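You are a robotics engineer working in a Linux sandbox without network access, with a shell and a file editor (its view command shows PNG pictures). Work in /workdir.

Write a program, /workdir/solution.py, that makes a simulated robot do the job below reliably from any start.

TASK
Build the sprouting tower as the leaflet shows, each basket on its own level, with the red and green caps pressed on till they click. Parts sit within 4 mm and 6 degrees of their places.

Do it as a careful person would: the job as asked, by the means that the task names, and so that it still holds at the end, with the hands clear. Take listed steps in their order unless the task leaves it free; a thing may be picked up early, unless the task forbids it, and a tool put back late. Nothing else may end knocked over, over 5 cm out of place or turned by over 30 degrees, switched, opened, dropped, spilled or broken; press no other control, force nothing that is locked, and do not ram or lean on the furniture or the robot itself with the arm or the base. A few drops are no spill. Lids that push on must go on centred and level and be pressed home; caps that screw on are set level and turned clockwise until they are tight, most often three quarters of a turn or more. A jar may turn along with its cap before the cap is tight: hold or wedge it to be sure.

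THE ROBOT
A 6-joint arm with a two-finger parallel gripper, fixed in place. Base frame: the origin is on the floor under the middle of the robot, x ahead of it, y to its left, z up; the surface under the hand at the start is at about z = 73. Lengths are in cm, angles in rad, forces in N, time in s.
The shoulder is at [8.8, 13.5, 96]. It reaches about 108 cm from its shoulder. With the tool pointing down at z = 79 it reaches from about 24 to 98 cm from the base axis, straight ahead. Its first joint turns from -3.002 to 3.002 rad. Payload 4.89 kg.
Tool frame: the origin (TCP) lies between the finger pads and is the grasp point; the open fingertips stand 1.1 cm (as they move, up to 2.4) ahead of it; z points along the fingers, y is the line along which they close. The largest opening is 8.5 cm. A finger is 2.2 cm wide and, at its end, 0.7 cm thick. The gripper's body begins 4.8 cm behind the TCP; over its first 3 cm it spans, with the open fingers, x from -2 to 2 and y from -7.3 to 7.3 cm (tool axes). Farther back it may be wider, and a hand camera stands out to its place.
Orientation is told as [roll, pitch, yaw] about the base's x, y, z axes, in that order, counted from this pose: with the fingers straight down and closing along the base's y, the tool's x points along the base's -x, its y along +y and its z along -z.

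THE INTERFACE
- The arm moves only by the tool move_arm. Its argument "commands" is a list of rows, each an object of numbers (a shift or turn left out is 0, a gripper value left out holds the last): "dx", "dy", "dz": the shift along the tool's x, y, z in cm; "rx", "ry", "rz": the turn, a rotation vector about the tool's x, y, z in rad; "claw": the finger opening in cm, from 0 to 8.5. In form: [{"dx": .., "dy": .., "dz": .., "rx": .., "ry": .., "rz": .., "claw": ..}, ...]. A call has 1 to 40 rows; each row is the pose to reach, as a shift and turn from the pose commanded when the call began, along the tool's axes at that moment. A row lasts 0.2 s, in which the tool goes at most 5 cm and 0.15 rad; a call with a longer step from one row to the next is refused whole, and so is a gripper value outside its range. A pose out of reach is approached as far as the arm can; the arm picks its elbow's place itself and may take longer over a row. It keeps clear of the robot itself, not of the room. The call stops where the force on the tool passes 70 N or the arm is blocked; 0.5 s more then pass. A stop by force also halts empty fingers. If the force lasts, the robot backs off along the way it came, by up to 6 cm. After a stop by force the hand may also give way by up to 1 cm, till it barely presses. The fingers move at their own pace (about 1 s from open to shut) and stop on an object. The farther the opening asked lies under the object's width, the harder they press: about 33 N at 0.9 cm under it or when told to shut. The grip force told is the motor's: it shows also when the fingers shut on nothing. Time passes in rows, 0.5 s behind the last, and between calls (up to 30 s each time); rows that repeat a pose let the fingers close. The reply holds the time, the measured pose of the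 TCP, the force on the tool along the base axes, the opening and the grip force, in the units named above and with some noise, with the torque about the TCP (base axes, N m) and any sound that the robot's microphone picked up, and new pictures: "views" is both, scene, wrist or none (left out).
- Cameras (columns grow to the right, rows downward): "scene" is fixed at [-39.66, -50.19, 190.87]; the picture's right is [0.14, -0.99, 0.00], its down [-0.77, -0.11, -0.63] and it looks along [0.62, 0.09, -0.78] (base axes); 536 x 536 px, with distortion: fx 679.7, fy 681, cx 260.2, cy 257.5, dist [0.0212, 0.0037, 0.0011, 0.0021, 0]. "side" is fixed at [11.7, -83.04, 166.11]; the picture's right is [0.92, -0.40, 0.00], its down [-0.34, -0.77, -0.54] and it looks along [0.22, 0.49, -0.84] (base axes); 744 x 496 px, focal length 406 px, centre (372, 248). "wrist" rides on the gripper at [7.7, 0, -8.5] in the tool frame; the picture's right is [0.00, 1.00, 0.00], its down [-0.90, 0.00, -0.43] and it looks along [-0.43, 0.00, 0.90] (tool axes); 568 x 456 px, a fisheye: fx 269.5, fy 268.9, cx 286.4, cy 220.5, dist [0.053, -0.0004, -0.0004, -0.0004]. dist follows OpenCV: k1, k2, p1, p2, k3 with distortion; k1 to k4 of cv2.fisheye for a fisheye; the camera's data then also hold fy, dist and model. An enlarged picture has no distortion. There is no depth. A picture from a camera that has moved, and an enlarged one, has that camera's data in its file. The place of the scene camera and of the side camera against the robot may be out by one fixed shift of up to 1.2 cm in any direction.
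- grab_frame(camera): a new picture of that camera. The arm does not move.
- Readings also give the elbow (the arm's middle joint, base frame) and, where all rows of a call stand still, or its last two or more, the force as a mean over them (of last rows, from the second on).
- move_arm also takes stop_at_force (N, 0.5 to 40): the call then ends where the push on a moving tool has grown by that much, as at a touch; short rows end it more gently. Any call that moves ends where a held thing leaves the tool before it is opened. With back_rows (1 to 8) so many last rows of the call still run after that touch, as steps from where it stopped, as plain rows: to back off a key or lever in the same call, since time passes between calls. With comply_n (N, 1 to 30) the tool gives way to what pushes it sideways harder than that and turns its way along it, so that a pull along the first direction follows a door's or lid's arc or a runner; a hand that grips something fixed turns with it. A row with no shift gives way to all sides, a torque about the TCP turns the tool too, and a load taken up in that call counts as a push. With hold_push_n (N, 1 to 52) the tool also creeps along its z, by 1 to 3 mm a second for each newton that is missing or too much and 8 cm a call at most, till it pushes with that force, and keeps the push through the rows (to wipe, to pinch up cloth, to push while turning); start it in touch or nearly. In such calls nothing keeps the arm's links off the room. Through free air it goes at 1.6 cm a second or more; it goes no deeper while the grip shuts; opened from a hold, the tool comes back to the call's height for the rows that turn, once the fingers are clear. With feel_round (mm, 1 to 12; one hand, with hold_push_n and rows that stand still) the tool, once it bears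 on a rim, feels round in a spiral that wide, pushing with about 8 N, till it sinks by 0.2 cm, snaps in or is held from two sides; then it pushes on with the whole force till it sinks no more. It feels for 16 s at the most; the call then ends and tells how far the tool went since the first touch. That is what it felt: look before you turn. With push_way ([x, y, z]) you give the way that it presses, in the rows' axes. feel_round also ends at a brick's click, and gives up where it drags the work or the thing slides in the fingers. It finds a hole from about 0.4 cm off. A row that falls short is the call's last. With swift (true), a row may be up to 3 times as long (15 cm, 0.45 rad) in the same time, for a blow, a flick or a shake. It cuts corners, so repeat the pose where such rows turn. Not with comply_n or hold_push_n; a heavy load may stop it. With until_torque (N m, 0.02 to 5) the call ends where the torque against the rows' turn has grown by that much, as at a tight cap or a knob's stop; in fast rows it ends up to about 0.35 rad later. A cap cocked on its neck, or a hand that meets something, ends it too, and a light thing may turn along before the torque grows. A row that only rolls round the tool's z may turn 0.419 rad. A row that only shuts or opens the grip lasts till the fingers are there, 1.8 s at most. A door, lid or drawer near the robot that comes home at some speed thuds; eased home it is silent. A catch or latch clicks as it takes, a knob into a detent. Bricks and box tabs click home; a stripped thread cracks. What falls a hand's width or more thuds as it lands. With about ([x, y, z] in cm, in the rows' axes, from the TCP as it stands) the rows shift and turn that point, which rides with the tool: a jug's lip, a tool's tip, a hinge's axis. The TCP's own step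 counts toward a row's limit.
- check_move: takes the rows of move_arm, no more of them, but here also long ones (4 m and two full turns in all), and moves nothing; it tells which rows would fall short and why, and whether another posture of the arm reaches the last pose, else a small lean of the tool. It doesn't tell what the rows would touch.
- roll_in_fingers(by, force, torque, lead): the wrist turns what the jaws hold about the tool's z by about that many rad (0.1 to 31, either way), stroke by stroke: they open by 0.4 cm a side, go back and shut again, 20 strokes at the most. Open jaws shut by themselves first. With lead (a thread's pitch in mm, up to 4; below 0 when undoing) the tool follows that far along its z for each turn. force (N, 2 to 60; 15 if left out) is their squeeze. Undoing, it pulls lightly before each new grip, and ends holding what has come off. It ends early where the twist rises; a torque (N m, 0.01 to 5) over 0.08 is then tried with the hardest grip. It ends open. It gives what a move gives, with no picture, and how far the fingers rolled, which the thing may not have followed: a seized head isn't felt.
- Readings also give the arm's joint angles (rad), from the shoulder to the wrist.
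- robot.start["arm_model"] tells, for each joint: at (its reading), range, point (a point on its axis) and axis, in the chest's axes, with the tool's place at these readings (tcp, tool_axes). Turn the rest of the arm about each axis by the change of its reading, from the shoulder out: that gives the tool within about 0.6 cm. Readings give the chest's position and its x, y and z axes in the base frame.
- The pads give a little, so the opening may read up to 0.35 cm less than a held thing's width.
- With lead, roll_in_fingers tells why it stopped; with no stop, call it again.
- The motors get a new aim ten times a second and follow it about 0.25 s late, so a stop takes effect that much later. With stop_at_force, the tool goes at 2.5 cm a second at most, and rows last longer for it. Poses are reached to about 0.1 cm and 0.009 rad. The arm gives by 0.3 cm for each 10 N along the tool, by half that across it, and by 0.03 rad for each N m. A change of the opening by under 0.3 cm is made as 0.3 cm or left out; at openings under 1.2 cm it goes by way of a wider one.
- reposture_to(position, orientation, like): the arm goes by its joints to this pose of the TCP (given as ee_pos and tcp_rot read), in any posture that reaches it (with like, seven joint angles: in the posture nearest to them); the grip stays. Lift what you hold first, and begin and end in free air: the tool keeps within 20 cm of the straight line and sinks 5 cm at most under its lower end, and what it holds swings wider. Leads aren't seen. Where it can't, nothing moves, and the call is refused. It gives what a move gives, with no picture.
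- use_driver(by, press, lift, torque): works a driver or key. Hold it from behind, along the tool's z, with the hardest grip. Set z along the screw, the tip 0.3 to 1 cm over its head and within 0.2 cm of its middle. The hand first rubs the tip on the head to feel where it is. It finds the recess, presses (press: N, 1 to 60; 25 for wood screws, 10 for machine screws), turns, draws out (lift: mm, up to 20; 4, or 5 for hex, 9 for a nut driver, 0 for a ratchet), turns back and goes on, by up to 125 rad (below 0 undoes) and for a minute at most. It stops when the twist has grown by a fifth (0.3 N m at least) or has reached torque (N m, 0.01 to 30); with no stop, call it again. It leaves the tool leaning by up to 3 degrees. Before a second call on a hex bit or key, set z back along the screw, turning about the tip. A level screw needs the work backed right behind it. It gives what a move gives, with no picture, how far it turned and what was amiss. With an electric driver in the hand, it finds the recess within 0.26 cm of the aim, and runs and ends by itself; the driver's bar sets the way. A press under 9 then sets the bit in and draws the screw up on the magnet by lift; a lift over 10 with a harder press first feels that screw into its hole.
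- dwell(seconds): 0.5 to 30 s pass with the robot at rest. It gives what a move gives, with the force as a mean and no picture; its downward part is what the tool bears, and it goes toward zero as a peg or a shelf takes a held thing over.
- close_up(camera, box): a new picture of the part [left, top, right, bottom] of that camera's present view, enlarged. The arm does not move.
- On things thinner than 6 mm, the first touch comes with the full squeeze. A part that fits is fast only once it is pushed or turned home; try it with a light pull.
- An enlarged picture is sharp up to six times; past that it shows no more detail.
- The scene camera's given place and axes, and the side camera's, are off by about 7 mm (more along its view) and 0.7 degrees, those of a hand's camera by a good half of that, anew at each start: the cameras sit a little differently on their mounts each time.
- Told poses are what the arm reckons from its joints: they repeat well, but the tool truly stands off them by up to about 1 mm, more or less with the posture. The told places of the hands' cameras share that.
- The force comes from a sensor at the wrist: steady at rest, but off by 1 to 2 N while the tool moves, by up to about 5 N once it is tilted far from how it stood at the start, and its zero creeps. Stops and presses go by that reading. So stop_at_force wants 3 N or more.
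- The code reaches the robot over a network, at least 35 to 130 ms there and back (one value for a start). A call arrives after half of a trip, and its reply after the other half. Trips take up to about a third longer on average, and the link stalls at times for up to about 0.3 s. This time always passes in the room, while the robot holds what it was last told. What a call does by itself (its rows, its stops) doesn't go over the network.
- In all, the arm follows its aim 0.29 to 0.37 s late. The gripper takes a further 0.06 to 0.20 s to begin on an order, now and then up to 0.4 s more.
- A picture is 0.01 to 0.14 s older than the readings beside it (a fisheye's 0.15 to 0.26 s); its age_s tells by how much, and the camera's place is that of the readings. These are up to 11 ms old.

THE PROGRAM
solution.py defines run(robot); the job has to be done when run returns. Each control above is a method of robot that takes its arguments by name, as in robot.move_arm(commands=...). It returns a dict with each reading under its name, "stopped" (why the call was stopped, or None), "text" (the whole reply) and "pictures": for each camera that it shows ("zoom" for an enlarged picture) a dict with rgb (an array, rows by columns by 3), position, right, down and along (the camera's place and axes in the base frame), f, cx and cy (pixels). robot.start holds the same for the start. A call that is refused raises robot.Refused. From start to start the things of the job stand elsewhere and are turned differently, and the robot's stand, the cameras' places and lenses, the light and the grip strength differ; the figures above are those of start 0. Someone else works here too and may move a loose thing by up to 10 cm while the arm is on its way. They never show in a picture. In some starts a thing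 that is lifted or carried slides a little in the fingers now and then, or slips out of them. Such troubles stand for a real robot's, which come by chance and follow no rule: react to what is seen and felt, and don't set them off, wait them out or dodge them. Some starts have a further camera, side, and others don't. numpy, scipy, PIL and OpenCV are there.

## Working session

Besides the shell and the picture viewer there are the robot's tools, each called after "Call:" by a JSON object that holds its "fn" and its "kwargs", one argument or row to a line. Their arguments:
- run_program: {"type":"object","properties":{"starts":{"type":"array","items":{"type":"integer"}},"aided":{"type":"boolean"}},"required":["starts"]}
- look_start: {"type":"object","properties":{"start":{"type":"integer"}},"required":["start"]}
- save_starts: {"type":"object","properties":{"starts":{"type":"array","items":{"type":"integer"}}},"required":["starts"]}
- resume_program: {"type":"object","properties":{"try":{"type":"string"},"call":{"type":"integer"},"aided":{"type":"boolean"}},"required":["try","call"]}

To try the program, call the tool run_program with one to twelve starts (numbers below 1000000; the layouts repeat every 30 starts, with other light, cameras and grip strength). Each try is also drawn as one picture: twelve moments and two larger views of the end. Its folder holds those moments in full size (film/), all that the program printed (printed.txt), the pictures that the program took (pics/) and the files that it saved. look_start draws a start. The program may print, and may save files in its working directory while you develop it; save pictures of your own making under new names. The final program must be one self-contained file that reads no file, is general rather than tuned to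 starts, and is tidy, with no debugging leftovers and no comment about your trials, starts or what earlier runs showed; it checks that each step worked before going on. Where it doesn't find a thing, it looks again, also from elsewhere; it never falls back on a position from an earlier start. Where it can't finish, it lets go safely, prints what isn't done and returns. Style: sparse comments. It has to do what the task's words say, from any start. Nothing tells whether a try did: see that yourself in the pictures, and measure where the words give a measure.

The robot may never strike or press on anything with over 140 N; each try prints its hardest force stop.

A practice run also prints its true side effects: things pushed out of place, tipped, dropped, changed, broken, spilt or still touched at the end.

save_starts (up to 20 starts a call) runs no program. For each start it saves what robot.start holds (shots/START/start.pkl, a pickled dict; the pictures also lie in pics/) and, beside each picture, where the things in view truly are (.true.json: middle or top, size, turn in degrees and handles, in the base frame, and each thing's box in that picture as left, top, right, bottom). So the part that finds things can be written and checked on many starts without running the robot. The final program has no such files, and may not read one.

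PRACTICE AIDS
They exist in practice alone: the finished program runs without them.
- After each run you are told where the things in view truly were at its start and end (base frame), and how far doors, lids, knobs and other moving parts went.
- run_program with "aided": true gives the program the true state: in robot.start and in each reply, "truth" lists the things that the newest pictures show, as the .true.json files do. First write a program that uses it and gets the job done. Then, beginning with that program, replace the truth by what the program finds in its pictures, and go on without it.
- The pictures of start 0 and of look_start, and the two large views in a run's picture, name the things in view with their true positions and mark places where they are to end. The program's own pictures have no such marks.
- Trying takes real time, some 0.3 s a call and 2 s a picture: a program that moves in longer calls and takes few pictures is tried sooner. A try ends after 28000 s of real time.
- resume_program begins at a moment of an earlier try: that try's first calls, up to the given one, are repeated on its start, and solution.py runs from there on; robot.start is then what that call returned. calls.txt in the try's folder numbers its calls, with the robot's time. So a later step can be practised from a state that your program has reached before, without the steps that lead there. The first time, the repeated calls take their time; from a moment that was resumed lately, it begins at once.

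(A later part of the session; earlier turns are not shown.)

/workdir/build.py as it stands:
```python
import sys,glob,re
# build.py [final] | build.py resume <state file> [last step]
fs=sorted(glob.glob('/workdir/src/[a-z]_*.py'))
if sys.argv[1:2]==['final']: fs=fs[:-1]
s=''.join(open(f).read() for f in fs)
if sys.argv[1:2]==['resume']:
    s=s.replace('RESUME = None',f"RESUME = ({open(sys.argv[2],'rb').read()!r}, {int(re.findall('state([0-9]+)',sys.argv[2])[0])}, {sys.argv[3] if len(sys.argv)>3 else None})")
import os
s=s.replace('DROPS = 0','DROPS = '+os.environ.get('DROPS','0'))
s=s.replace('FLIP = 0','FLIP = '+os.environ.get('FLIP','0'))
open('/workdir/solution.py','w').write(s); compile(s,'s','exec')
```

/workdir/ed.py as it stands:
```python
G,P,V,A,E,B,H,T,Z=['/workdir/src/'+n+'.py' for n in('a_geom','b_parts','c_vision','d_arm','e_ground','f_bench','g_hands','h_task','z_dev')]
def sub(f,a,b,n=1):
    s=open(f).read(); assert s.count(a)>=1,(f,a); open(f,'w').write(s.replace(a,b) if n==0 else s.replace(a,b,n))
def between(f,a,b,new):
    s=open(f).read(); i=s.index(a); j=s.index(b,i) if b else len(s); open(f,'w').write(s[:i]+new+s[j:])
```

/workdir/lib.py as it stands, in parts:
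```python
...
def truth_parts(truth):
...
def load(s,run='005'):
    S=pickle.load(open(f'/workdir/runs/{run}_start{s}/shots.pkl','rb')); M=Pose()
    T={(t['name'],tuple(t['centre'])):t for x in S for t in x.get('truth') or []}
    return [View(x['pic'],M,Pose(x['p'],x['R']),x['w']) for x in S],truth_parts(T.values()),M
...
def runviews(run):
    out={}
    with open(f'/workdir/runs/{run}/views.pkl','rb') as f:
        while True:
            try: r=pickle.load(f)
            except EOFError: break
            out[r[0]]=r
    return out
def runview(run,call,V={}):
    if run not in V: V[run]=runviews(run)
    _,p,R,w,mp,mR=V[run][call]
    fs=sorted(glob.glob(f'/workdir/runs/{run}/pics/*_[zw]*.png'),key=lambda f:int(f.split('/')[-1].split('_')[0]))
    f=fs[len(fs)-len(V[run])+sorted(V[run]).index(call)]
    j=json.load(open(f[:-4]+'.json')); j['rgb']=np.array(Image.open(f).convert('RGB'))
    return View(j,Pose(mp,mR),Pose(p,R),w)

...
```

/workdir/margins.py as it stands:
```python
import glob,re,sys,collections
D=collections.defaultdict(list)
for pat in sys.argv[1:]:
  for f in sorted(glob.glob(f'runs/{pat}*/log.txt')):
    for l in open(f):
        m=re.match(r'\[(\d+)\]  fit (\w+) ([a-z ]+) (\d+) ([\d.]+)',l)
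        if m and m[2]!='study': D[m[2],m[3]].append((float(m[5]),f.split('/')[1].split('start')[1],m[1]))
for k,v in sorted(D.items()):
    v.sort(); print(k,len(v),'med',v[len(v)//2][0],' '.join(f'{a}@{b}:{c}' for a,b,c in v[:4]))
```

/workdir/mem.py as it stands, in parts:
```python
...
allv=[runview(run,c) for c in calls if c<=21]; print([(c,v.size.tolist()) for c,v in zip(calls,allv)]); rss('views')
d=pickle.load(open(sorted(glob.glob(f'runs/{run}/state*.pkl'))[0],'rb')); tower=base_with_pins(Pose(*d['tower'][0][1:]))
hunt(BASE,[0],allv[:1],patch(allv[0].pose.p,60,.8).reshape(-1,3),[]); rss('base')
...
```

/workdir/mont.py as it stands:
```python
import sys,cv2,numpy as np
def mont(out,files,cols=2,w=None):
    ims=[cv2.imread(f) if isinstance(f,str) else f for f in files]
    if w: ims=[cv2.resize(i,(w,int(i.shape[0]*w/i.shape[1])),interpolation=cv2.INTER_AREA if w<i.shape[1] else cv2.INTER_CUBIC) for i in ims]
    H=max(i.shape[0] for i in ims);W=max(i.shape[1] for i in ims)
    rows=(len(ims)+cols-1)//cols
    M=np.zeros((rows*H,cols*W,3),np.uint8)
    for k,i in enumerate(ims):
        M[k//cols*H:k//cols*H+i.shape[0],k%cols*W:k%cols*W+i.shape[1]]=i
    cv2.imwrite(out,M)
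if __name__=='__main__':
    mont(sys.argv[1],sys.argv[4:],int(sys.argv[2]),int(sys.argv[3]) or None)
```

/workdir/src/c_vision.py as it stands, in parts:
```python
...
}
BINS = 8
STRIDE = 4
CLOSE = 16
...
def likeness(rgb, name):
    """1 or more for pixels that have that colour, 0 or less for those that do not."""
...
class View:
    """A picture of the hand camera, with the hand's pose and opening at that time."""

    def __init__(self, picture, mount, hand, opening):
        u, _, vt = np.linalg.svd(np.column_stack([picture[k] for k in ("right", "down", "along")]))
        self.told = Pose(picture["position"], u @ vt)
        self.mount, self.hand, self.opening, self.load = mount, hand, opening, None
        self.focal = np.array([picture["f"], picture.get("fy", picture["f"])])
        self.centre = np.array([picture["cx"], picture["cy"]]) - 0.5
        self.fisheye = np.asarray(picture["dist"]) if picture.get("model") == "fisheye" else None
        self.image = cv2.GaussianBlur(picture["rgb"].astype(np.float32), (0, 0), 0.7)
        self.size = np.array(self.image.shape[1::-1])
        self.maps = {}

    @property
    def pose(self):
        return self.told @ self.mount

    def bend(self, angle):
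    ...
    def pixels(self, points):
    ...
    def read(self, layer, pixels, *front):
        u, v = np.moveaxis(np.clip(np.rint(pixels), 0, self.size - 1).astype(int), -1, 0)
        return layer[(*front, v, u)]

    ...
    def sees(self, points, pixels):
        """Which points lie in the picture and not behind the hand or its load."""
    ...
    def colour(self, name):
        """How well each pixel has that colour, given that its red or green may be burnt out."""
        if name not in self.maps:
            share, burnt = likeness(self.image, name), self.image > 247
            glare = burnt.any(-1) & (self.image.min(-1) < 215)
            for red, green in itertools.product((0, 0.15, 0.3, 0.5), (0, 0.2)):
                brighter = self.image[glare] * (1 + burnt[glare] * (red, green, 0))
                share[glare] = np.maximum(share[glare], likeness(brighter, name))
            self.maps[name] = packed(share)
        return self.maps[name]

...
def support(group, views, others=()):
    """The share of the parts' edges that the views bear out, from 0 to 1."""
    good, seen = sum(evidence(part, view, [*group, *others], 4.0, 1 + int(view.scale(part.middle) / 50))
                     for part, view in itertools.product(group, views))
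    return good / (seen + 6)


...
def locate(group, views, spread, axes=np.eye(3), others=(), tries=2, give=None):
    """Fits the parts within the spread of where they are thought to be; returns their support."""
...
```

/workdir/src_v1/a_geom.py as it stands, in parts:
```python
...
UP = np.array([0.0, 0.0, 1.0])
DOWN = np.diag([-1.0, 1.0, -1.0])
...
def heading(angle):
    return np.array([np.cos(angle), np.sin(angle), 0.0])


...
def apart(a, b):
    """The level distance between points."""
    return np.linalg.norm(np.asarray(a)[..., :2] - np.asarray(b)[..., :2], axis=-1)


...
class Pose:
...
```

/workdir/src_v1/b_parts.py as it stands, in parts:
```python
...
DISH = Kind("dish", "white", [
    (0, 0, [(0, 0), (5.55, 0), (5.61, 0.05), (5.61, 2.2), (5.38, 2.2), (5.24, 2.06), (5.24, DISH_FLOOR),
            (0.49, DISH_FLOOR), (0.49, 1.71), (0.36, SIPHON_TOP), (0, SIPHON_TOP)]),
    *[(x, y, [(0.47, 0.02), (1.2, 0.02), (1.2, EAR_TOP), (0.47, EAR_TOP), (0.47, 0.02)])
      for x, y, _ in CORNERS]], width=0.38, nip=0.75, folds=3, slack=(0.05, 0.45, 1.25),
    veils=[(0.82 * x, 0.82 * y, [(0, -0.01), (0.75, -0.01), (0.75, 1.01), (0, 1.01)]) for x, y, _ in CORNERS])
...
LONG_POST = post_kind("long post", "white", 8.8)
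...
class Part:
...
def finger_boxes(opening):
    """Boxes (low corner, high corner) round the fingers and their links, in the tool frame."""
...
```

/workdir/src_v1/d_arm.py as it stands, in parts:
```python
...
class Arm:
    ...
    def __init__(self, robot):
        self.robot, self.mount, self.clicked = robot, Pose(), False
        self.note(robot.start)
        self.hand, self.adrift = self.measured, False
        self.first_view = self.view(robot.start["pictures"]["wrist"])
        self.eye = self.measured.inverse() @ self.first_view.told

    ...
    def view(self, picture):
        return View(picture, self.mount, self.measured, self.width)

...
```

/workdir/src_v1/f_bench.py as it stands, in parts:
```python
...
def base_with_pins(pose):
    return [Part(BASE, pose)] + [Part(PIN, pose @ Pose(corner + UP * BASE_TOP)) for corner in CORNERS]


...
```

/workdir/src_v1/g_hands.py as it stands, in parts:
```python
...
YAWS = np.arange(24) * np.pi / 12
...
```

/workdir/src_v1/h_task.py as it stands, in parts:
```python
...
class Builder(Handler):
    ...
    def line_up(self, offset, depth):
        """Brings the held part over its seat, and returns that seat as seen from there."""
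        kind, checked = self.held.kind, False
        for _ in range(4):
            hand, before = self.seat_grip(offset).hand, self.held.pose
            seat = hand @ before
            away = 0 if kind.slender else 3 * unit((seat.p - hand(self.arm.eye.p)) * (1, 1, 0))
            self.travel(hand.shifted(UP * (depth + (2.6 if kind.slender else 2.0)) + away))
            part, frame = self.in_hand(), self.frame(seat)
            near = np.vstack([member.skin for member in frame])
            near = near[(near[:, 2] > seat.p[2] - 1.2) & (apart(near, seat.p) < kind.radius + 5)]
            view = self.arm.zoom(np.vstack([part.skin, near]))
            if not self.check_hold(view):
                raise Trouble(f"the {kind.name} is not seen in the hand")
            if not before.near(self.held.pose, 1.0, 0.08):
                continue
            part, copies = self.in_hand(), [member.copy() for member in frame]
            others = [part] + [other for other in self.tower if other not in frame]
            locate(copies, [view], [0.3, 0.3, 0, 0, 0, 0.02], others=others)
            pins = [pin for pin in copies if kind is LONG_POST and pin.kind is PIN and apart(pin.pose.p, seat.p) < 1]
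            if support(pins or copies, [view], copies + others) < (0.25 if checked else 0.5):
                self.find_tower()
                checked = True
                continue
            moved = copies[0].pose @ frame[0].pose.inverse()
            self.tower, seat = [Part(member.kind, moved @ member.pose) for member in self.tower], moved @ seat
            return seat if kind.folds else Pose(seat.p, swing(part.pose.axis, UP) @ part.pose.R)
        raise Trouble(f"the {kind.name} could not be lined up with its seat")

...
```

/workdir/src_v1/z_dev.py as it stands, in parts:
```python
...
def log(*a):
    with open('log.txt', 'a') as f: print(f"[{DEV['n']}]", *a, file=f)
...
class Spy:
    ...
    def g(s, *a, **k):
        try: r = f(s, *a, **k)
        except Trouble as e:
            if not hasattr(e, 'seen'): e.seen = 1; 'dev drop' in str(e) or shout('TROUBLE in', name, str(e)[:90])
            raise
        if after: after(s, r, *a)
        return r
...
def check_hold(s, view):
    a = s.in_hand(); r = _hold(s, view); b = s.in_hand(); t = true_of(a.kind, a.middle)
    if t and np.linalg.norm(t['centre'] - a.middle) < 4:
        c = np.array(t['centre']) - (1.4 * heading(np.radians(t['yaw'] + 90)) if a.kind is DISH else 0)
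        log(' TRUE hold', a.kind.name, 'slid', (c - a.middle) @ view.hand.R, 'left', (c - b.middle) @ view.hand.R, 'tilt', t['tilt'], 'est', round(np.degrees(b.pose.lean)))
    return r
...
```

View /workdir/tmp/a.png

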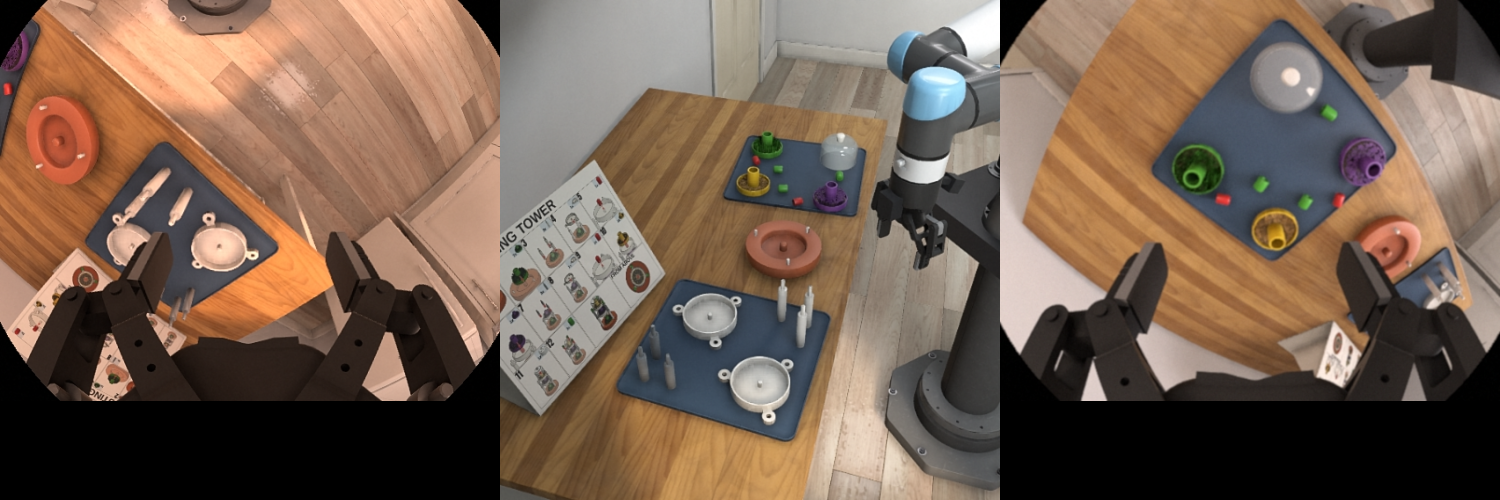

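View /workdir/tmp/b.png

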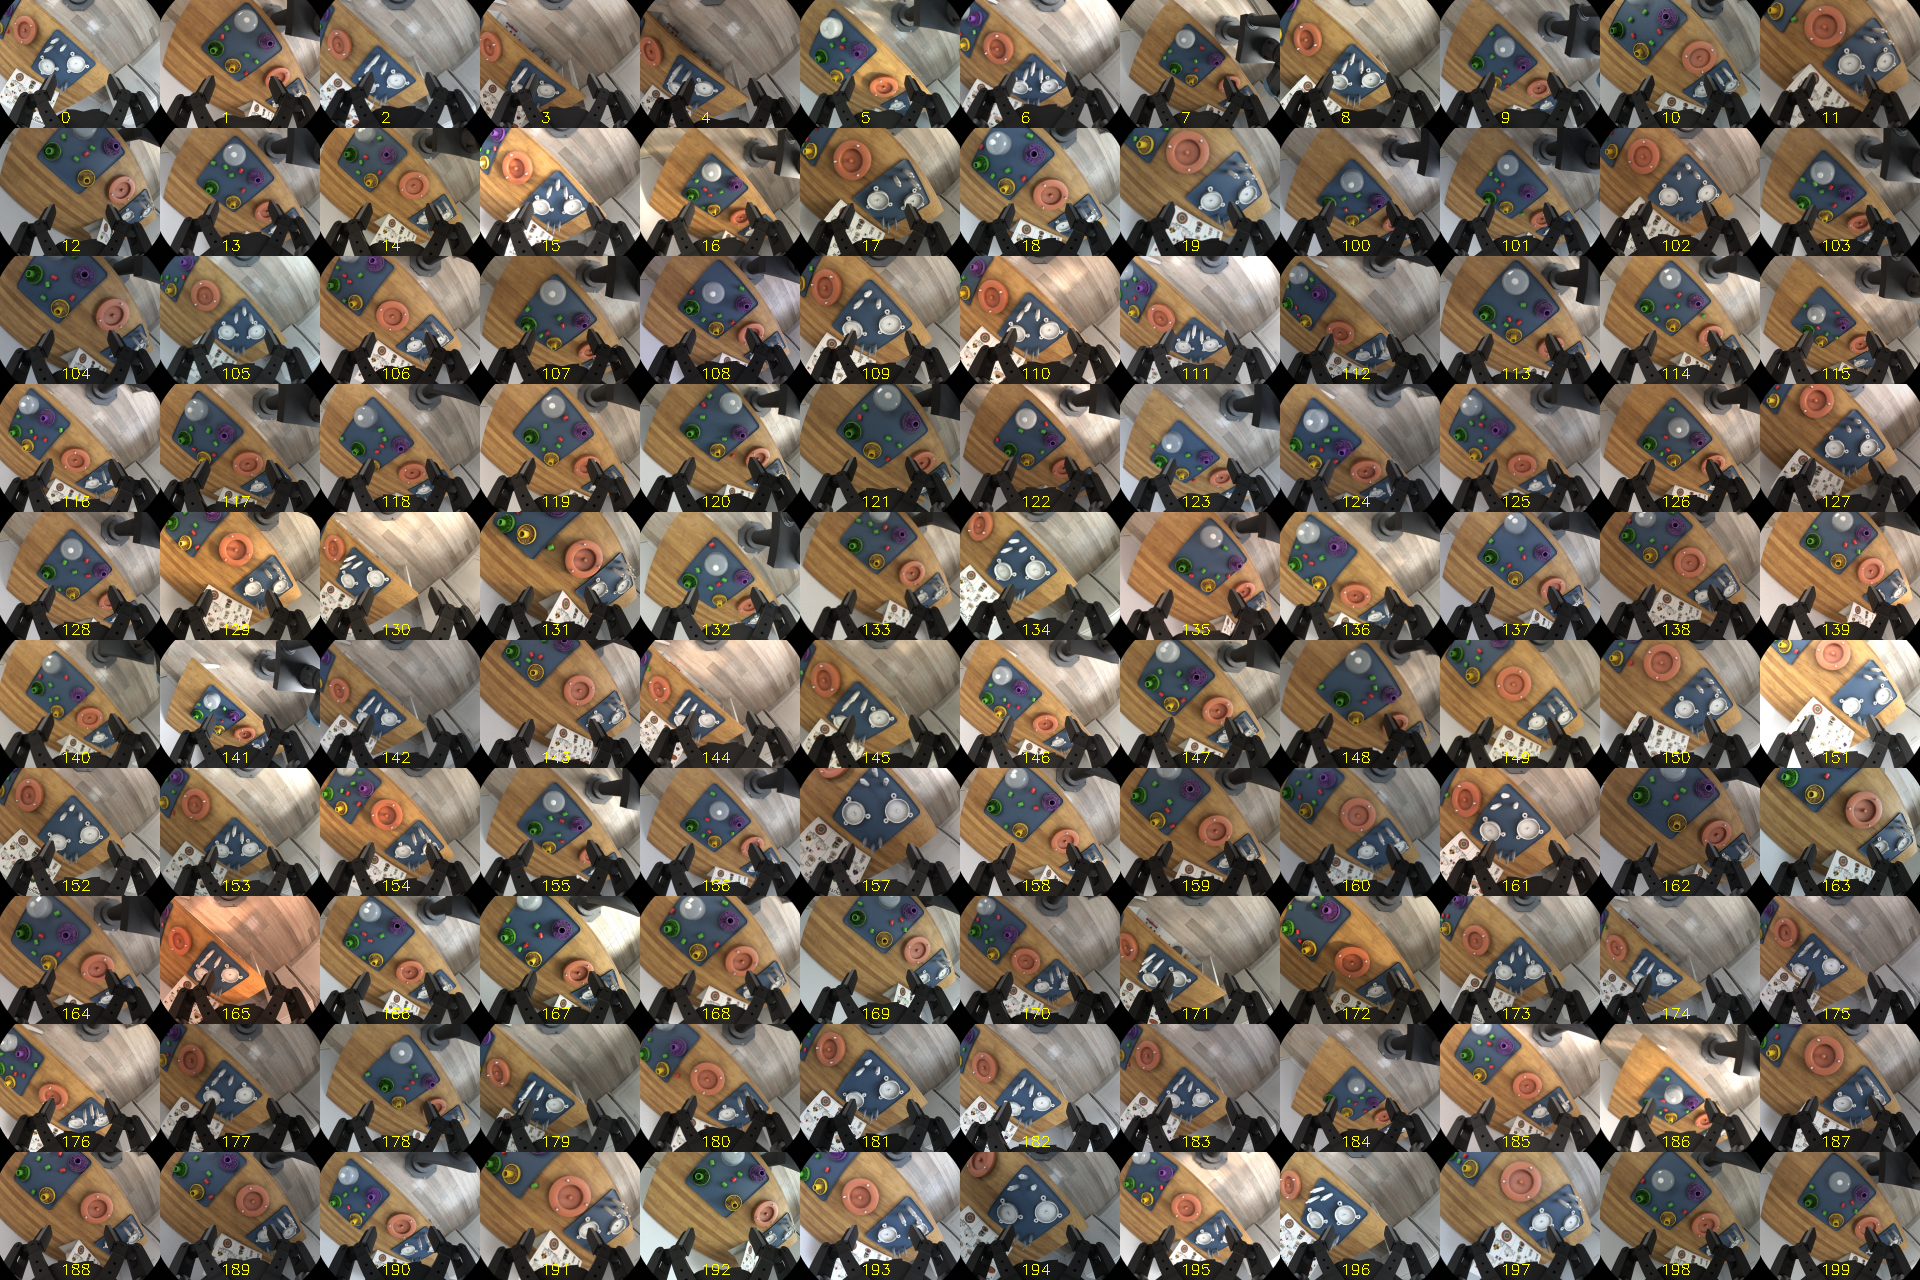

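```bash
cd /workdir; cat > o3.py <<'EOF'
from lib import *
def tint(v):
    px=v.pixels(v.hand(np.vstack([np.linspace(lo,hi,9)[2:-2] for lo,hi in finger_boxes(v.opening)])))
    px=px[((px>0)&(px<v.size-1)).all(1)]
    s=v.read(cv2.blur(v.image,(7,7)),px)+6
    return np.log(np.median(s/s[:,1:2],0))[[0,2]],len(px)
rows=[]
for d in sorted(glob.glob('shots/*')):
    st=pickle.load(open(d+'/start.pkl','rb')); pic=st['pictures']['wrist']; v=View(pic,Pose(),Pose(st['ee_pos'],Rotation.from_euler('xyz',st['tcp_rot']).as_matrix()@DOWN),st['width'])
    T=json.load(open(d+'/pics/000_wrist.true.json')); T=T if isinstance(T,list) else T.get('things',T)
    L=np.log(v.image+6); c=np.dstack([L[...,0]-L[...,1],L[...,2]-L[...,1]])
    out=[];base=[]
    for p in truth_parts(T):
        if p.kind is DISH:
            pts=p.pose(np.array([r*heading(a)+UP*.4 for a in YAWS for r in (1.5,2.5,3.5)])); px=v.pixels(pts); s=v.sees(pts,px)
            if s.mean()>.6: out.append(np.median(v.read(c,px[s]),0))
    blue=np.median(c[v.colour('blue')>128],0)
    t,n=tint(v)
    rows.append((int(d[6:]),*t,*(np.mean(out,0) if out else (np.nan,np.nan)),*blue,n))
R=np.array(rows); np.set_printoptions(precision=3); print(np.nanmedian(R,0),np.nanstd(R,0))
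for name,k in (('dish',3),('blue',5)):
    ok=~np.isnan(R[:,k])
    for j in (0,1):
        a=np.polyfit(R[ok,1+j],R[ok,k+j],1); res=R[ok,k+j]-np.polyval(a,R[ok,1+j]); print(name,j,a,res.std().round(3),np.abs(res).max().round(3))
print(R[np.argsort(-np.hypot(R[:,1]-.04,R[:,2]+.04))[:6]])
for run in ('040_start129','040_start28'):
    print(np.array([tint(v)[0] for c in sorted(runviews(run))[:100:3] for v in [runview(run,c)] if v.fisheye is not None]).T)
EOF
python o3.py
```

```text
[139.5     0.034  -0.036  -0.001  -0.02   -0.202   0.194 113.   ] [58.499  0.044  0.042  0.037  0.032  0.038  0.037  0.405]
dish 0 [ 0.748 -0.03 ] 0.012 0.039
dish 1 [0.69  0.004] 0.012 0.038
blue 0 [ 0.882 -0.229] 0.018 0.051
blue 1 [0.828 0.219] 0.016 0.047
[[165.      0.279  -0.174   0.197  -0.145     nan     nan 113.   ]
 [105.     -0.061   0.014  -0.086   0.017  -0.273   0.223 113.   ]
 [129.      0.09   -0.137   0.043  -0.089  -0.136   0.097 113.   ]
 [123.     -0.02    0.04      nan     nan  -0.269   0.272 113.   ]
 [108.      0.04    0.058     nan     nan  -0.175   0.254 113.   ]
 [196.     -0.029   0.029  -0.042   0.015  -0.281   0.261 113.   ]]
[[ 0.09   0.089  0.08   0.09   0.098  0.116  0.107  0.106  0.125  0.105  0.097  0.088  0.08   0.092]
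 [-0.137 -0.12  -0.104 -0.131 -0.139 -0.146 -0.136 -0.125 -0.162 -0.129 -0.13  -0.126 -0.115 -0.111]]
[[ 0.014  0.012 -0.019  0.033  0.009  0.024  0.003]
 [-0.049 -0.048 -0.013 -0.066 -0.041 -0.06  -0.033]]
numpy/_core/fromnumeric.py:3860: RuntimeWarning: Mean of empty slice.
  return _methods._mean(a, axis=axis, dtype=dtype,
numpy/_core/_methods.py:136: RuntimeWarning: invalid value encountered in divide
  ret = um.true_divide(
```

```bash
cd /workdir; python - <<'EOF'
from ed import *
sub(V,'''    def __init__(self, picture, mount, hand, opening):''','''    def __init__(self, picture, mount, hand, opening, balance=None):''')
sub(V,'''        self.maps = {}

    @property
    def pose(self):
        return self.told @ self.mount
''','''        self.balance = self.white_balance() if balance is None else balance
        self.maps = {}

    @property
    def pose(self):
        return self.told @ self.mount

    def white_balance(self):
        """Gains that take out the camera's colour cast, as it shows on the grey hand."""
        points = np.vstack([np.linspace(low, high, 9)[2:-2] for low, high in finger_boxes(self.opening)])
        grey = self.read(cv2.blur(self.image, (7, 7)), self.pixels(self.hand(points))) + 6
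        return np.float32(HAND_TINT / np.median(grey / grey[:, 1:2], axis=0)) ** 0.85
''')
sub(V,'''            share, burnt = likeness(self.image, name), self.image > 247
            glare = burnt.any(-1) & (self.image.min(-1) < 215)
''','''            rgb, burnt = self.image * self.balance, self.image > 247
            share, glare = likeness(rgb, name), burnt.any(-1) & (rgb.min(-1) < 215)
''')
sub(V,'brighter = self.image[glare] *','brighter = rgb[glare] *')
sub(V,'BINS = 8\n','HAND_TINT = np.array([1.03, 1.0, 0.97])\nBINS = 8\n')
sub(A,'''self.first_view = self.view(robot.start["pictures"]["wrist"])''','''self.first_view = View(robot.start["pictures"]["wrist"], self.mount, self.measured, self.width)''')
sub(A,'''return View(picture, self.mount, self.measured, self.width)''','''return View(picture, self.mount, self.measured, self.width, self.first_view.balance)''')
sub(T,'''            if not self.check_hold(view):
''','''            if not self.check_hold(view):
                self.failures.append(hand)
''')
EOF
cat > o4.py <<'EOF'
from lib import *
ims=[]
for s in (165,151,129,105,108,186):
    st=pickle.load(open(f'shots/{s}/start.pkl','rb')); v=View(st['pictures']['wrist'],Pose(),Pose(st['ee_pos'],Rotation.from_euler('xyz',st['tcp_rot']).as_matrix()@DOWN),st['width']); print(s,v.balance)
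    ims.append(np.vstack([cv2.resize(x,(320,256),interpolation=cv2.INTER_AREA) for x in (np.uint8(np.clip(v.image*v.balance,0,255))[...,::-1],np.dstack([v.colour('blue'),v.colour('wood'),v.colour('clay')]),np.dstack([v.colour('white'),v.colour('green'),v.colour('red')]))]))
cv2.imwrite('tmp/a.png',np.hstack(ims))
EOF
python o4.py
```

```text
165 [0.81 1.   1.13]
151 [1.01 1.   1.  ]
129 [0.95 1.   1.09]
105 [1.08 1.   0.96]
108 [0.99 1.   0.93]
186 [0.98 1.   1.03]
```

View /workdir/tmp/a.png

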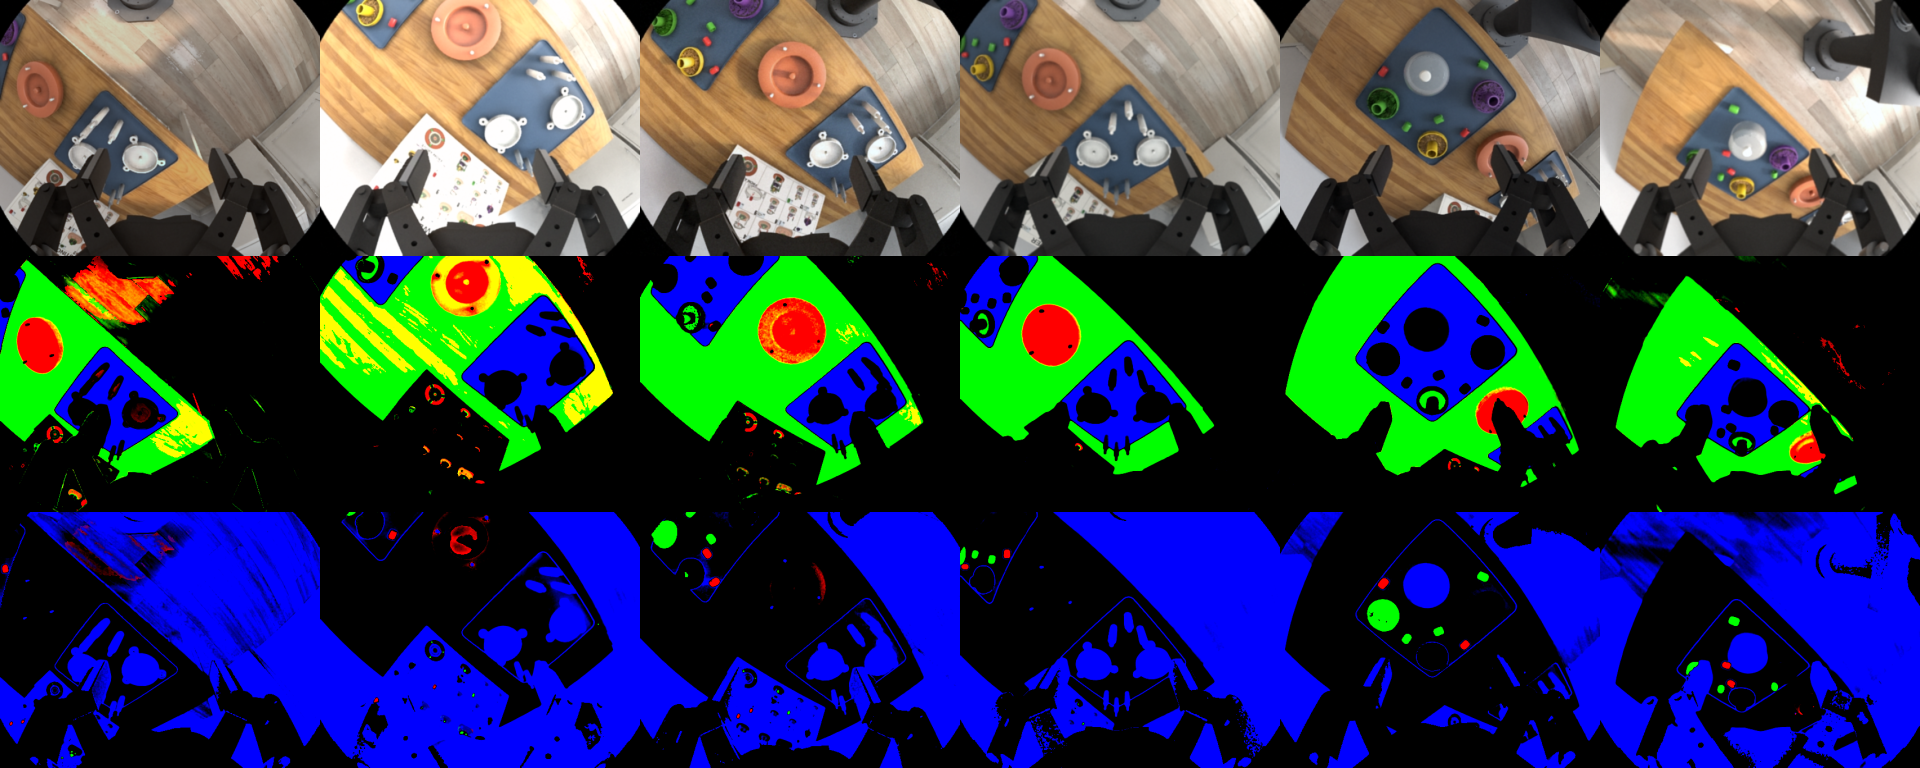

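```bash
cd /workdir; python build.py
```

```text
(no output)
```

Call:
{"fn": "run_program", "kwargs": {
  "starts": [165,105,108,141,194,125]
}}

```text
start 165: the program ran to its end; ended at 924 s after 494 calls; force stops 0; side effects: none; picture: runs/041_start165/film.png
truly, at the start (base frame, cm): sprouting tower base middle [53.6, -23.9, 75.3], turned -24.0 degrees; wheatgrass basket middle [34.5, -63.7, 76.3], turned -132.0 degrees; long post middle [61.3, -2.1, 79.1], turned -138.0 degrees; long post middle [65.1, -6.2, 79.1], turned -138.0 degrees; long post middle [65.4, 1.6, 79.1], turned -138.0 degrees; sprouting dish middle [78.6, 5.7, 74.6], turned -138.0 degrees; red cabbage basket middle [32.9, -34.7, 76.3], turned 34.0 degrees; short post middle [95.9, -5.8, 78.0], turned -138.0 degrees; short post middle [92.2, -1.7, 78.0], turned -138.0 degrees; short post middle [91.8, -9.5, 78.0], turned -138.0 degrees; sprouting dish middle [79.1, -14.1, 74.6], turned -138.0 degrees; wheat grain basket middle [46.9, -50.0, 76.3], turned -132.0 degrees; clear dome middle [19.6, -49.7, 77.7], turned -132.0 degrees; siphon cap middle [40.5, -38.1, 74.4], turned -98.0 degrees; siphon cap middle [40.4, -59.6, 74.4], turned 167.0 degrees; post cap middle [37.4, -52.9, 74.5], turned 56.0 degrees
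truly, at the end (base frame, cm): sprouting tower base middle [53.6, -23.9, 75.3], turned -24.0 degrees; wheatgrass basket middle [53.5, -23.8, 77.2], turned -126.0 degrees; long post middle [56.5, -17.4, 81.8], turned -166.0 degrees; long post middle [46.5, -24.6, 81.8], turned -146.0 degrees; long post middle [57.8, -29.6, 81.8], turned -86.0 degrees; sprouting dish middle [54.4, -25.0, 86.1], turned -144.0 degrees; red cabbage basket middle [53.6, -23.9, 88.2], turned 40.0 degrees; short post middle [57.8, -29.6, 90.5], turned -71.0 degrees; short post middle [56.5, -17.4, 90.5], turned 170.0 degrees; short post middle [46.6, -24.7, 90.5], turned -161.0 degrees; sprouting dish middle [54.4, -24.9, 93.7], turned -144.0 degrees; wheat grain basket middle [53.6, -23.8, 95.8], turned -126.0 degrees; clear dome middle [53.7, -23.9, 97.2], turned -126.0 degrees; siphon cap middle [53.6, -23.9, 86.6], turned -117.0 degrees; siphon cap middle [53.6, -23.9, 94.2], turned -114.0 degrees; post cap middle [57.8, -29.6, 94.8], turned 137.0 degrees
[67] found tower [ 53.61 -23.86  73.  ] 1.152
[420] lost green cap [ 38.74 -40.68  74.7 ]
[420] TROUBLE in inspect the green cap is not where it was
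[429] took in [('green cap', [44.5, -47.3, 74.7], 0.0)]
real 966 steps done 17

start 105: the program ran to its end; ended at 888 s after 452 calls; force stops 0; side effects: none; picture: runs/041_start105/film.png
truly, at the start (base frame, cm): sprouting tower base middle [53.6, -23.9, 75.3], turned -24.0 degrees; wheatgrass basket middle [34.5, -63.7, 76.3], turned -132.0 degrees; long post middle [61.3, -2.1, 79.1], turned -138.0 degrees; long post middle [65.1, -6.2, 79.1], turned -138.0 degrees; long post middle [65.4, 1.6, 79.1], turned -138.0 degrees; sprouting dish middle [78.5, 5.8, 74.6], turned -138.0 degrees; red cabbage basket middle [32.9, -34.7, 76.3], turned 34.0 degrees; short post middle [95.9, -5.7, 78.0], turned -138.0 degrees; short post middle [92.2, -1.7, 78.0], turned -138.0 degrees; short post middle [91.8, -9.5, 78.0], turned -138.0 degrees; sprouting dish middle [79.1, -14.1, 74.6], turned -138.0 degrees; wheat grain basket middle [46.9, -50.0, 76.3], turned -132.0 degrees; clear dome middle [19.6, -49.7, 77.7], turned -132.0 degrees; siphon cap middle [40.5, -38.1, 74.4], turned -98.0 degrees; siphon cap middle [40.4, -59.6, 74.4], turned 168.0 degrees; post cap middle [37.4, -52.9, 74.5], turned 56.0 degrees
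truly, at the end (base frame, cm): sprouting tower base middle [53.6, -23.9, 75.3], turned -24.0 degrees; wheatgrass basket middle [53.6, -23.9, 77.2], turned -126.0 degrees; long post middle [56.5, -17.4, 81.8], turned -147.0 degrees; long post middle [46.5, -24.6, 81.8], turned -146.0 degrees; long post middle [57.8, -29.6, 81.8], turned -102.0 degrees; sprouting dish middle [54.4, -25.0, 86.1], turned -144.0 degrees; red cabbage basket middle [53.5, -23.9, 88.2], turned 40.0 degrees; short post middle [57.8, -29.6, 90.5], turned -146.0 degrees; short post middle [56.5, -17.4, 90.5], turned -131.0 degrees; short post middle [46.5, -24.7, 90.5], turned -161.0 degrees; sprouting dish middle [54.4, -24.9, 93.7], turned -144.0 degrees; wheat grain basket middle [53.6, -23.8, 95.8], turned -126.0 degrees; clear dome middle [53.6, -23.9, 97.2], turned -126.0 degrees; siphon cap middle [53.6, -23.9, 86.6], turned -113.0 degrees; siphon cap middle [53.6, -23.9, 94.2], turned -114.0 degrees; post cap middle [57.8, -29.6, 94.8], turned 137.0 degrees
[410] moved green cap [ 37.42 -52.87  74.5 ] [ 33.66 -47.47  74.5 ]
real 909 steps done 17

start 108: the program ran to its end; ended at 956 s after 517 calls; force stops 0; side effects: none; picture: runs/041_start108/film.png
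truly, at the start (base frame, cm): sprouting tower base middle [52.9, -21.4, 75.3], turned -122.0 degrees; wheatgrass basket middle [35.0, -56.9, 76.3], turned -135.0 degrees; long post middle [58.7, 2.0, 79.1], turned -134.0 degrees; long post middle [62.6, -1.8, 79.1], turned -134.0 degrees; long post middle [62.5, 6.0, 79.1], turned -134.0 degrees; sprouting dish middle [75.3, 11.0, 74.6], turned -134.0 degrees; red cabbage basket middle [33.2, -29.0, 76.3], turned -135.0 degrees; short post middle [93.3, 0.7, 78.0], turned -134.0 degrees; short post middle [89.4, 4.5, 78.0], turned -134.0 degrees; short post middle [89.5, -3.3, 78.0], turned -134.0 degrees; sprouting dish middle [77.7, -11.2, 74.6], turned 138.0 degrees; wheat grain basket middle [48.1, -43.8, 76.3], turned -135.0 degrees; clear dome middle [27.2, -44.5, 77.7], turned -139.0 degrees; siphon cap middle [44.1, -34.5, 74.4], turned 51.0 degrees; siphon cap middle [26.4, -55.8, 74.4], turned -134.0 degrees; post cap middle [25.1, -31.0, 74.5], turned 158.0 degrees
truly, at the end (base frame, cm): sprouting tower base middle [52.9, -21.4, 75.3], turned -122.0 degrees; wheatgrass basket middle [52.8, -21.4, 77.2], turned -137.0 degrees; long post middle [53.1, -14.3, 81.8], turned -136.0 degrees; long post middle [46.6, -24.7, 81.8], turned -157.0 degrees; long post middle [58.9, -25.1, 81.8], turned -75.0 degrees; sprouting dish middle [54.1, -22.1, 86.1], turned -122.0 degrees; red cabbage basket middle [53.0, -21.4, 88.2], turned -137.0 degrees; short post middle [58.9, -25.2, 90.5], turned -105.0 degrees; short post middle [53.2, -14.3, 90.5], turned -166.0 degrees; short post middle [46.7, -24.8, 90.5], turned -136.0 degrees; sprouting dish middle [51.7, -22.0, 93.7], turned 118.0 degrees; wheat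 grain basket middle [52.9, -21.4, 95.8], turned -139.0 degrees; clear dome middle [52.9, -21.4, 97.2], turned -141.0 degrees; siphon cap middle [52.9, -21.4, 86.6], turned 88.0 degrees; siphon cap middle [52.9, -21.4, 94.2], turned -136.0 degrees; post cap middle [53.2, -14.3, 94.8], turned -129.0 degrees
[103] found tower [ 52.85 -21.39  73.  ] 1.535
[490] TROUBLE in pick the arm stopped on its way: stopped in row 3: the held thing left the tool; the commanded 
[491] lost green cap [ 42.   -48.39  79.66]
[499] took in [('green cap', [41.9, -48.3, 74.7], 0.0)]
real 968 steps done 17

start 141: the program ran to its end; ended at 856 s after 476 calls; force stops 0; side effects: none; picture: runs/041_start141/film.png
truly, at the start (base frame, cm): sprouting tower base middle [55.7, -38.3, 75.3], turned -132.0 degrees; wheatgrass basket middle [36.7, -74.7, 76.3], turned 61.0 degrees; long post middle [61.3, -18.1, 79.1], turned -131.0 degrees; long post middle [65.4, -21.8, 79.1], turned -131.0 degrees; long post middle [64.9, -14.0, 79.1], turned -131.0 degrees; sprouting dish middle [77.6, -8.5, 74.6], turned -131.0 degrees; red cabbage basket middle [36.8, -46.7, 76.3], turned -135.0 degrees; short post middle [96.0, -18.1, 78.0], turned -131.0 degrees; short post middle [91.9, -14.4, 78.0], turned -131.0 degrees; short post middle [92.4, -22.2, 78.0], turned -131.0 degrees; sprouting dish middle [80.2, -28.1, 74.6], turned -131.0 degrees; wheat grain basket middle [51.0, -59.5, 76.3], turned -72.0 degrees; clear dome middle [24.4, -59.8, 77.7], turned -135.0 degrees; siphon cap middle [42.1, -55.7, 74.4], turned 34.0 degrees; siphon cap middle [43.6, -64.9, 74.4], turned -96.0 degrees; post cap middle [31.8, -62.6, 74.5], turned -135.0 degrees
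truly, at the end (base frame, cm): sprouting tower base middle [55.7, -38.3, 75.3], turned -132.0 degrees; wheatgrass basket middle [55.6, -38.3, 77.2], turned 64.0 degrees; long post middle [57.2, -31.4, 81.8], turned -143.0 degrees; long post middle [61.0, -43.1, 81.8], turned 142.0 degrees; long post middle [49.0, -40.6, 81.8], turned -143.0 degrees; sprouting dish middle [56.7, -39.2, 86.1], turned -132.0 degrees; red cabbage basket middle [55.7, -38.4, 88.2], turned -132.0 degrees; short post middle [61.0, -43.1, 90.5], turned -144.0 degrees; short post middle [57.2, -31.4, 90.5], turned -174.0 degrees; short post middle [49.0, -40.6, 90.5], turned -128.0 degrees; sprouting dish middle [56.7, -39.2, 93.7], turned -132.0 degrees; wheat grain basket middle [55.7, -38.4, 95.8], turned -68.0 degrees; clear dome middle [55.6, -38.3, 97.2], turned -132.0 degrees; siphon cap middle [55.7, -38.3, 86.6], turned 124.0 degrees; siphon cap middle [55.7, -38.3, 94.2], turned 33.0 degrees; post cap middle [49.0, -40.6, 94.8], turned -60.0 degrees
real 928 steps done 17

start 194: the program ran to its end; ended at 954 s after 502 calls; force stops 0; side effects: none; picture: runs/041_start194/film.png
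truly, at the start (base frame, cm): sprouting tower base middle [36.6, -31.0, 75.3], turned 71.0 degrees; wheatgrass basket middle [16.0, -68.2, 76.3], turned -152.0 degrees; long post middle [48.6, -8.3, 79.1], turned -137.0 degrees; long post middle [52.4, -12.3, 79.1], turned -137.0 degrees; long post middle [52.6, -4.5, 79.1], turned -137.0 degrees; sprouting dish middle [65.7, -0.2, 74.6], turned -137.0 degrees; red cabbage basket middle [18.7, -45.5, 76.3], turned 96.0 degrees; short post middle [83.2, -11.4, 78.0], turned -137.0 degrees; short post middle [79.4, -7.4, 78.0], turned -137.0 degrees; short post middle [79.2, -15.2, 78.0], turned -137.0 degrees; sprouting dish middle [66.5, -20.0, 74.6], turned -137.0 degrees; wheat grain basket middle [33.2, -56.6, 76.3], turned -62.0 degrees; clear dome middle [5.8, -57.0, 77.7], turned -135.0 degrees; siphon cap middle [28.2, -50.7, 74.4], turned -129.0 degrees; siphon cap middle [19.0, -58.3, 74.4], turned 153.0 degrees; post cap middle [9.6, -49.8, 74.5], turned 21.0 degrees
truly, at the end (base frame, cm): sprouting tower base middle [36.6, -31.0, 75.3], turned 71.0 degrees; wheatgrass basket middle [36.6, -31.0, 77.2], turned -142.0 degrees; long post middle [41.9, -26.3, 81.8], turned -125.0 degrees; long post middle [38.0, -38.0, 81.8], turned -80.0 degrees; long post middle [29.8, -28.7, 81.8], turned -140.0 degrees; sprouting dish middle [36.9, -32.3, 86.1], turned -169.0 degrees; red cabbage basket middle [36.7, -30.9, 88.2], turned 92.0 degrees; short post middle [38.0, -38.0, 90.5], turned -96.0 degrees; short post middle [41.9, -26.3, 90.5], turned -140.0 degrees; short post middle [29.9, -28.7, 90.5], turned 175.0 degrees; sprouting dish middle [36.8, -32.3, 93.7], turned -169.0 degrees; wheat grain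 basket middle [36.6, -30.9, 95.8], turned -51.0 degrees; clear dome middle [36.6, -31.0, 97.2], turned -123.0 degrees; siphon cap middle [36.6, -31.0, 86.6], turned 117.0 degrees; siphon cap middle [36.6, -31.0, 94.2], turned 174.0 degrees; post cap middle [41.9, -26.3, 94.8], turned 51.0 degrees
[44] TROUBLE in travel the arm stopped on its way: stopped in row 5: the held thing left the tool; the commanded 
[45] lost green basket [ 22.26 -62.79  85.03]
[53] took in [('green basket', [17.4, -67.1, 76.3], 0.0)]
[449] TROUBLE in travel the arm stopped on its way: stopped in row 19: the held thing left the tool; the commanded
[450] lost green cap [ 25.62 -56.74  81.24]
[458] took in [('green cap', [30.1, -59.3, 74.5], 1.6)]
real 986 steps done 17

start 125: the program ran to its end; ended at 836 s after 456 calls; force stops 0; side effects: none; picture: runs/041_start125/film.png
truly, at the start (base frame, cm): sprouting tower base middle [52.1, -35.5, 75.3], turned -16.0 degrees; wheatgrass basket middle [30.7, -72.6, 76.3], turned 62.0 degrees; long post middle [58.6, -13.1, 79.1], turned -138.0 degrees; long post middle [62.3, -17.1, 79.1], turned -138.0 degrees; long post middle [62.7, -9.4, 79.1], turned -138.0 degrees; sprouting dish middle [74.0, -3.9, 74.6], turned -51.0 degrees; red cabbage basket middle [28.6, -47.8, 76.3], turned -137.0 degrees; short post middle [93.1, -16.9, 78.0], turned -138.0 degrees; short post middle [89.4, -12.9, 78.0], turned -138.0 degrees; short post middle [89.0, -20.6, 78.0], turned -138.0 degrees; sprouting dish middle [76.3, -25.2, 74.6], turned -138.0 degrees; wheat grain basket middle [44.3, -65.2, 76.3], turned -110.0 degrees; clear dome middle [15.8, -60.5, 77.7], turned -137.0 degrees; siphon cap middle [39.7, -56.7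, 74.4], turned -3.0 degrees; siphon cap middle [26.3, -56.9, 74.4], turned 153.0 degrees; post cap middle [35.1, -58.8, 74.5], turned 179.0 degrees
truly, at the end (base frame, cm): sprouting tower base middle [52.1, -35.5, 75.3], turned -16.0 degrees; wheatgrass basket middle [52.1, -35.5, 77.2], turned 62.0 degrees; long post middle [54.0, -28.7, 81.8], turned -154.0 degrees; long post middle [57.0, -40.7, 81.8], turned -94.0 degrees; long post middle [45.2, -37.3, 81.8], turned -138.0 degrees; sprouting dish middle [52.4, -34.3, 86.1], turned -16.0 degrees; red cabbage basket middle [52.0, -35.6, 88.2], turned -138.0 degrees; short post middle [57.1, -40.7, 90.5], turned -169.0 degrees; short post middle [54.1, -28.7, 90.5], turned -169.0 degrees; short post middle [45.2, -37.4, 90.5], turned -109.0 degrees; sprouting dish middle [53.0, -36.5, 93.7], turned -136.0 degrees; wheat grain basket middle [52.2, -35.6, 95.8], turned -111.0 degrees; clear dome middle [52.1, -35.6, 97.2], turned -138.0 degrees; siphon cap middle [52.1, -35.6, 94.2], turned 61.0 degrees; siphon cap middle [52.1, -35.6, 86.6], turned 134.0 degrees; post cap middle [45.2, -37.4, 94.8], turned -100.0 degrees
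real 932 steps done 17
```

```bash
cd /workdir; python margins.py 041 | awk '{print}' | cut -c1-90; cat > o5.py <<'EOF'
from lib import *
out=[]
for f in sorted(glob.glob('runs/04[01]*/log.txt')):
    run=f.split('/')[1]; d=pickle.load(open(sorted(glob.glob(f'runs/{run}/state*.pkl'))[0],'rb')); last=None
    st=pickle.load(open(f'shots/{run.split("start")[1]}/start.pkl','rb')) if '28' not in run else None
    bal=View(st['pictures']['wrist'],Pose(),Pose(st['ee_pos'],Rotation.from_euler('xyz',st['tcp_rot']).as_matrix()@DOWN),st['width']).balance if st else np.ones(3)
    for l in open(f):
        if 'fit check_hold long post' in l: last=(int(l[1:l.index(']')]),np.array(l.split('[')[2].split(']')[0].split(),float))
        elif 'fit line_up' in l and last and last[0]==int(l[1:l.index(']')]):
            v=runview(run,last[0]); v.balance=bal; post=Part(LONG_POST,Pose(last[1])); g=base_with_pins(Pose(*d['tower'][0][1:])); locate(g,[v],[.3,.3,0,0,0,.02],others=[post])
            pins=[p for p in g[1:] if apart(p.pose.p,last[1])<1.5]
            out.append((round(float(support(pins,[v],g+[post])),2),run,last[0],v,pins[0]))
out.sort(key=lambda o:o[0]); print([o[:3] for o in out[:8]],out[len(out)//2][0])
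ims=[]
for o in out[:8]:
    u,w=o[3].pixels(o[4].middle).astype(int); ims.append(cv2.resize(np.uint8(o[3].image[w-40:w+40,u-40:u+40,::-1]),(240,240),interpolation=cv2.INTER_CUBIC))
cv2.imwrite('tmp/a.png',np.hstack(ims))
EOF
python o5.py
```

```text
('check_hold', 'dish') 12 med 0.84 0.82@105:243 0.83@105:114 0.84@125:243 0.84@165:121
('check_hold', 'dome') 6 med 0.84 0.72@194:341 0.8@105:320 0.8@108:350 0.84@125:323
('check_hold', 'green basket') 6 med 0.91 0.82@194:65 0.91@105:45 0.91@125:45 0.91@165:45
('check_hold', 'green cap') 38 med 0.88 0.63@141:385 0.66@125:345 0.69@108:395 0.71@108:47
('check_hold', 'long post') 20 med 0.74 0.63@125:63 0.63@125:97 0.66@108:65 0.69@165:70
('check_hold', 'purple basket') 6 med 0.92 0.85@125:174 0.87@105:174 0.9@165:202 0.92@141:
('check_hold', 'red cap') 26 med 0.8 0.6@108:294 0.66@105:135 0.67@141:150 0.67@194:157
('check_hold', 'short post') 18 med 0.79 0.6@194:230 0.7@194:213 0.72@105:209 0.72@165:237
('check_hold', 'yellow basket') 6 med 0.94 0.92@125:305 0.92@141:303 0.93@108:332 0.94@105
('find_tower', 'base') 2 med 0.95 0.93@108:103 0.95@165:67
('line_up', 'base') 44 med 0.78 0.59@108:99 0.6@108:106 0.61@125:97 0.62@194:117
('line_up', 'long post') 42 med 0.83 0.59@105:243 0.71@105:392 0.74@125:360 0.76@194:300
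('line_up', 'pin') 18 med 0.8 0.75@194:213 0.76@194:247 0.77@108:217 0.78@105:192
('sits', 'dish') 24 med 0.87 0.82@105:117 0.82@105:246 0.82@125:117 0.84@165:124
('sits', 'dome') 12 med 0.85 0.78@125:327 0.8@105:324 0.8@194:345 0.82@125:330
('sits', 'green basket') 12 med 0.85 0.77@105:48 0.78@108:50 0.81@165:48 0.82@194:68
('sits', 'green cap') 18 med 0.84 0.74@108:456 0.76@105:397 0.77@165:446 0.78@194:429
('sits', 'long post') 18 med 0.83 0.72@125:102 0.74@105:102 0.74@141:68 0.75@141:85
('sits', 'purple basket') 12 med 0.91 0.86@125:177 0.88@105:180 0.89@105:177 0.89@125:180
('sits', 'red cap') 12 med 0.7 0.65@125:155 0.65@194:305 0.68@125:286 0.69@105:155
('sits', 'short post') 18 med 0.87 0.65@125:197 0.71@125:231 0.74@165:225 0.78@125:214
('sits', 'yellow basket') 12 med 0.95 0.89@105:305 0.9@125:308 0.92@125:311 0.93@165:334
[(0.39, '041_start108', 99), (0.39, '041_start108', 106), (0.48, '041_start165', 104), (0.5, '040_start186', 97), (0.5, '040_start186', 104), (0.5, '041_start105', 97), (0.5, '041_start165', 63), (0.52, '041_start108', 65)] 0.64
```

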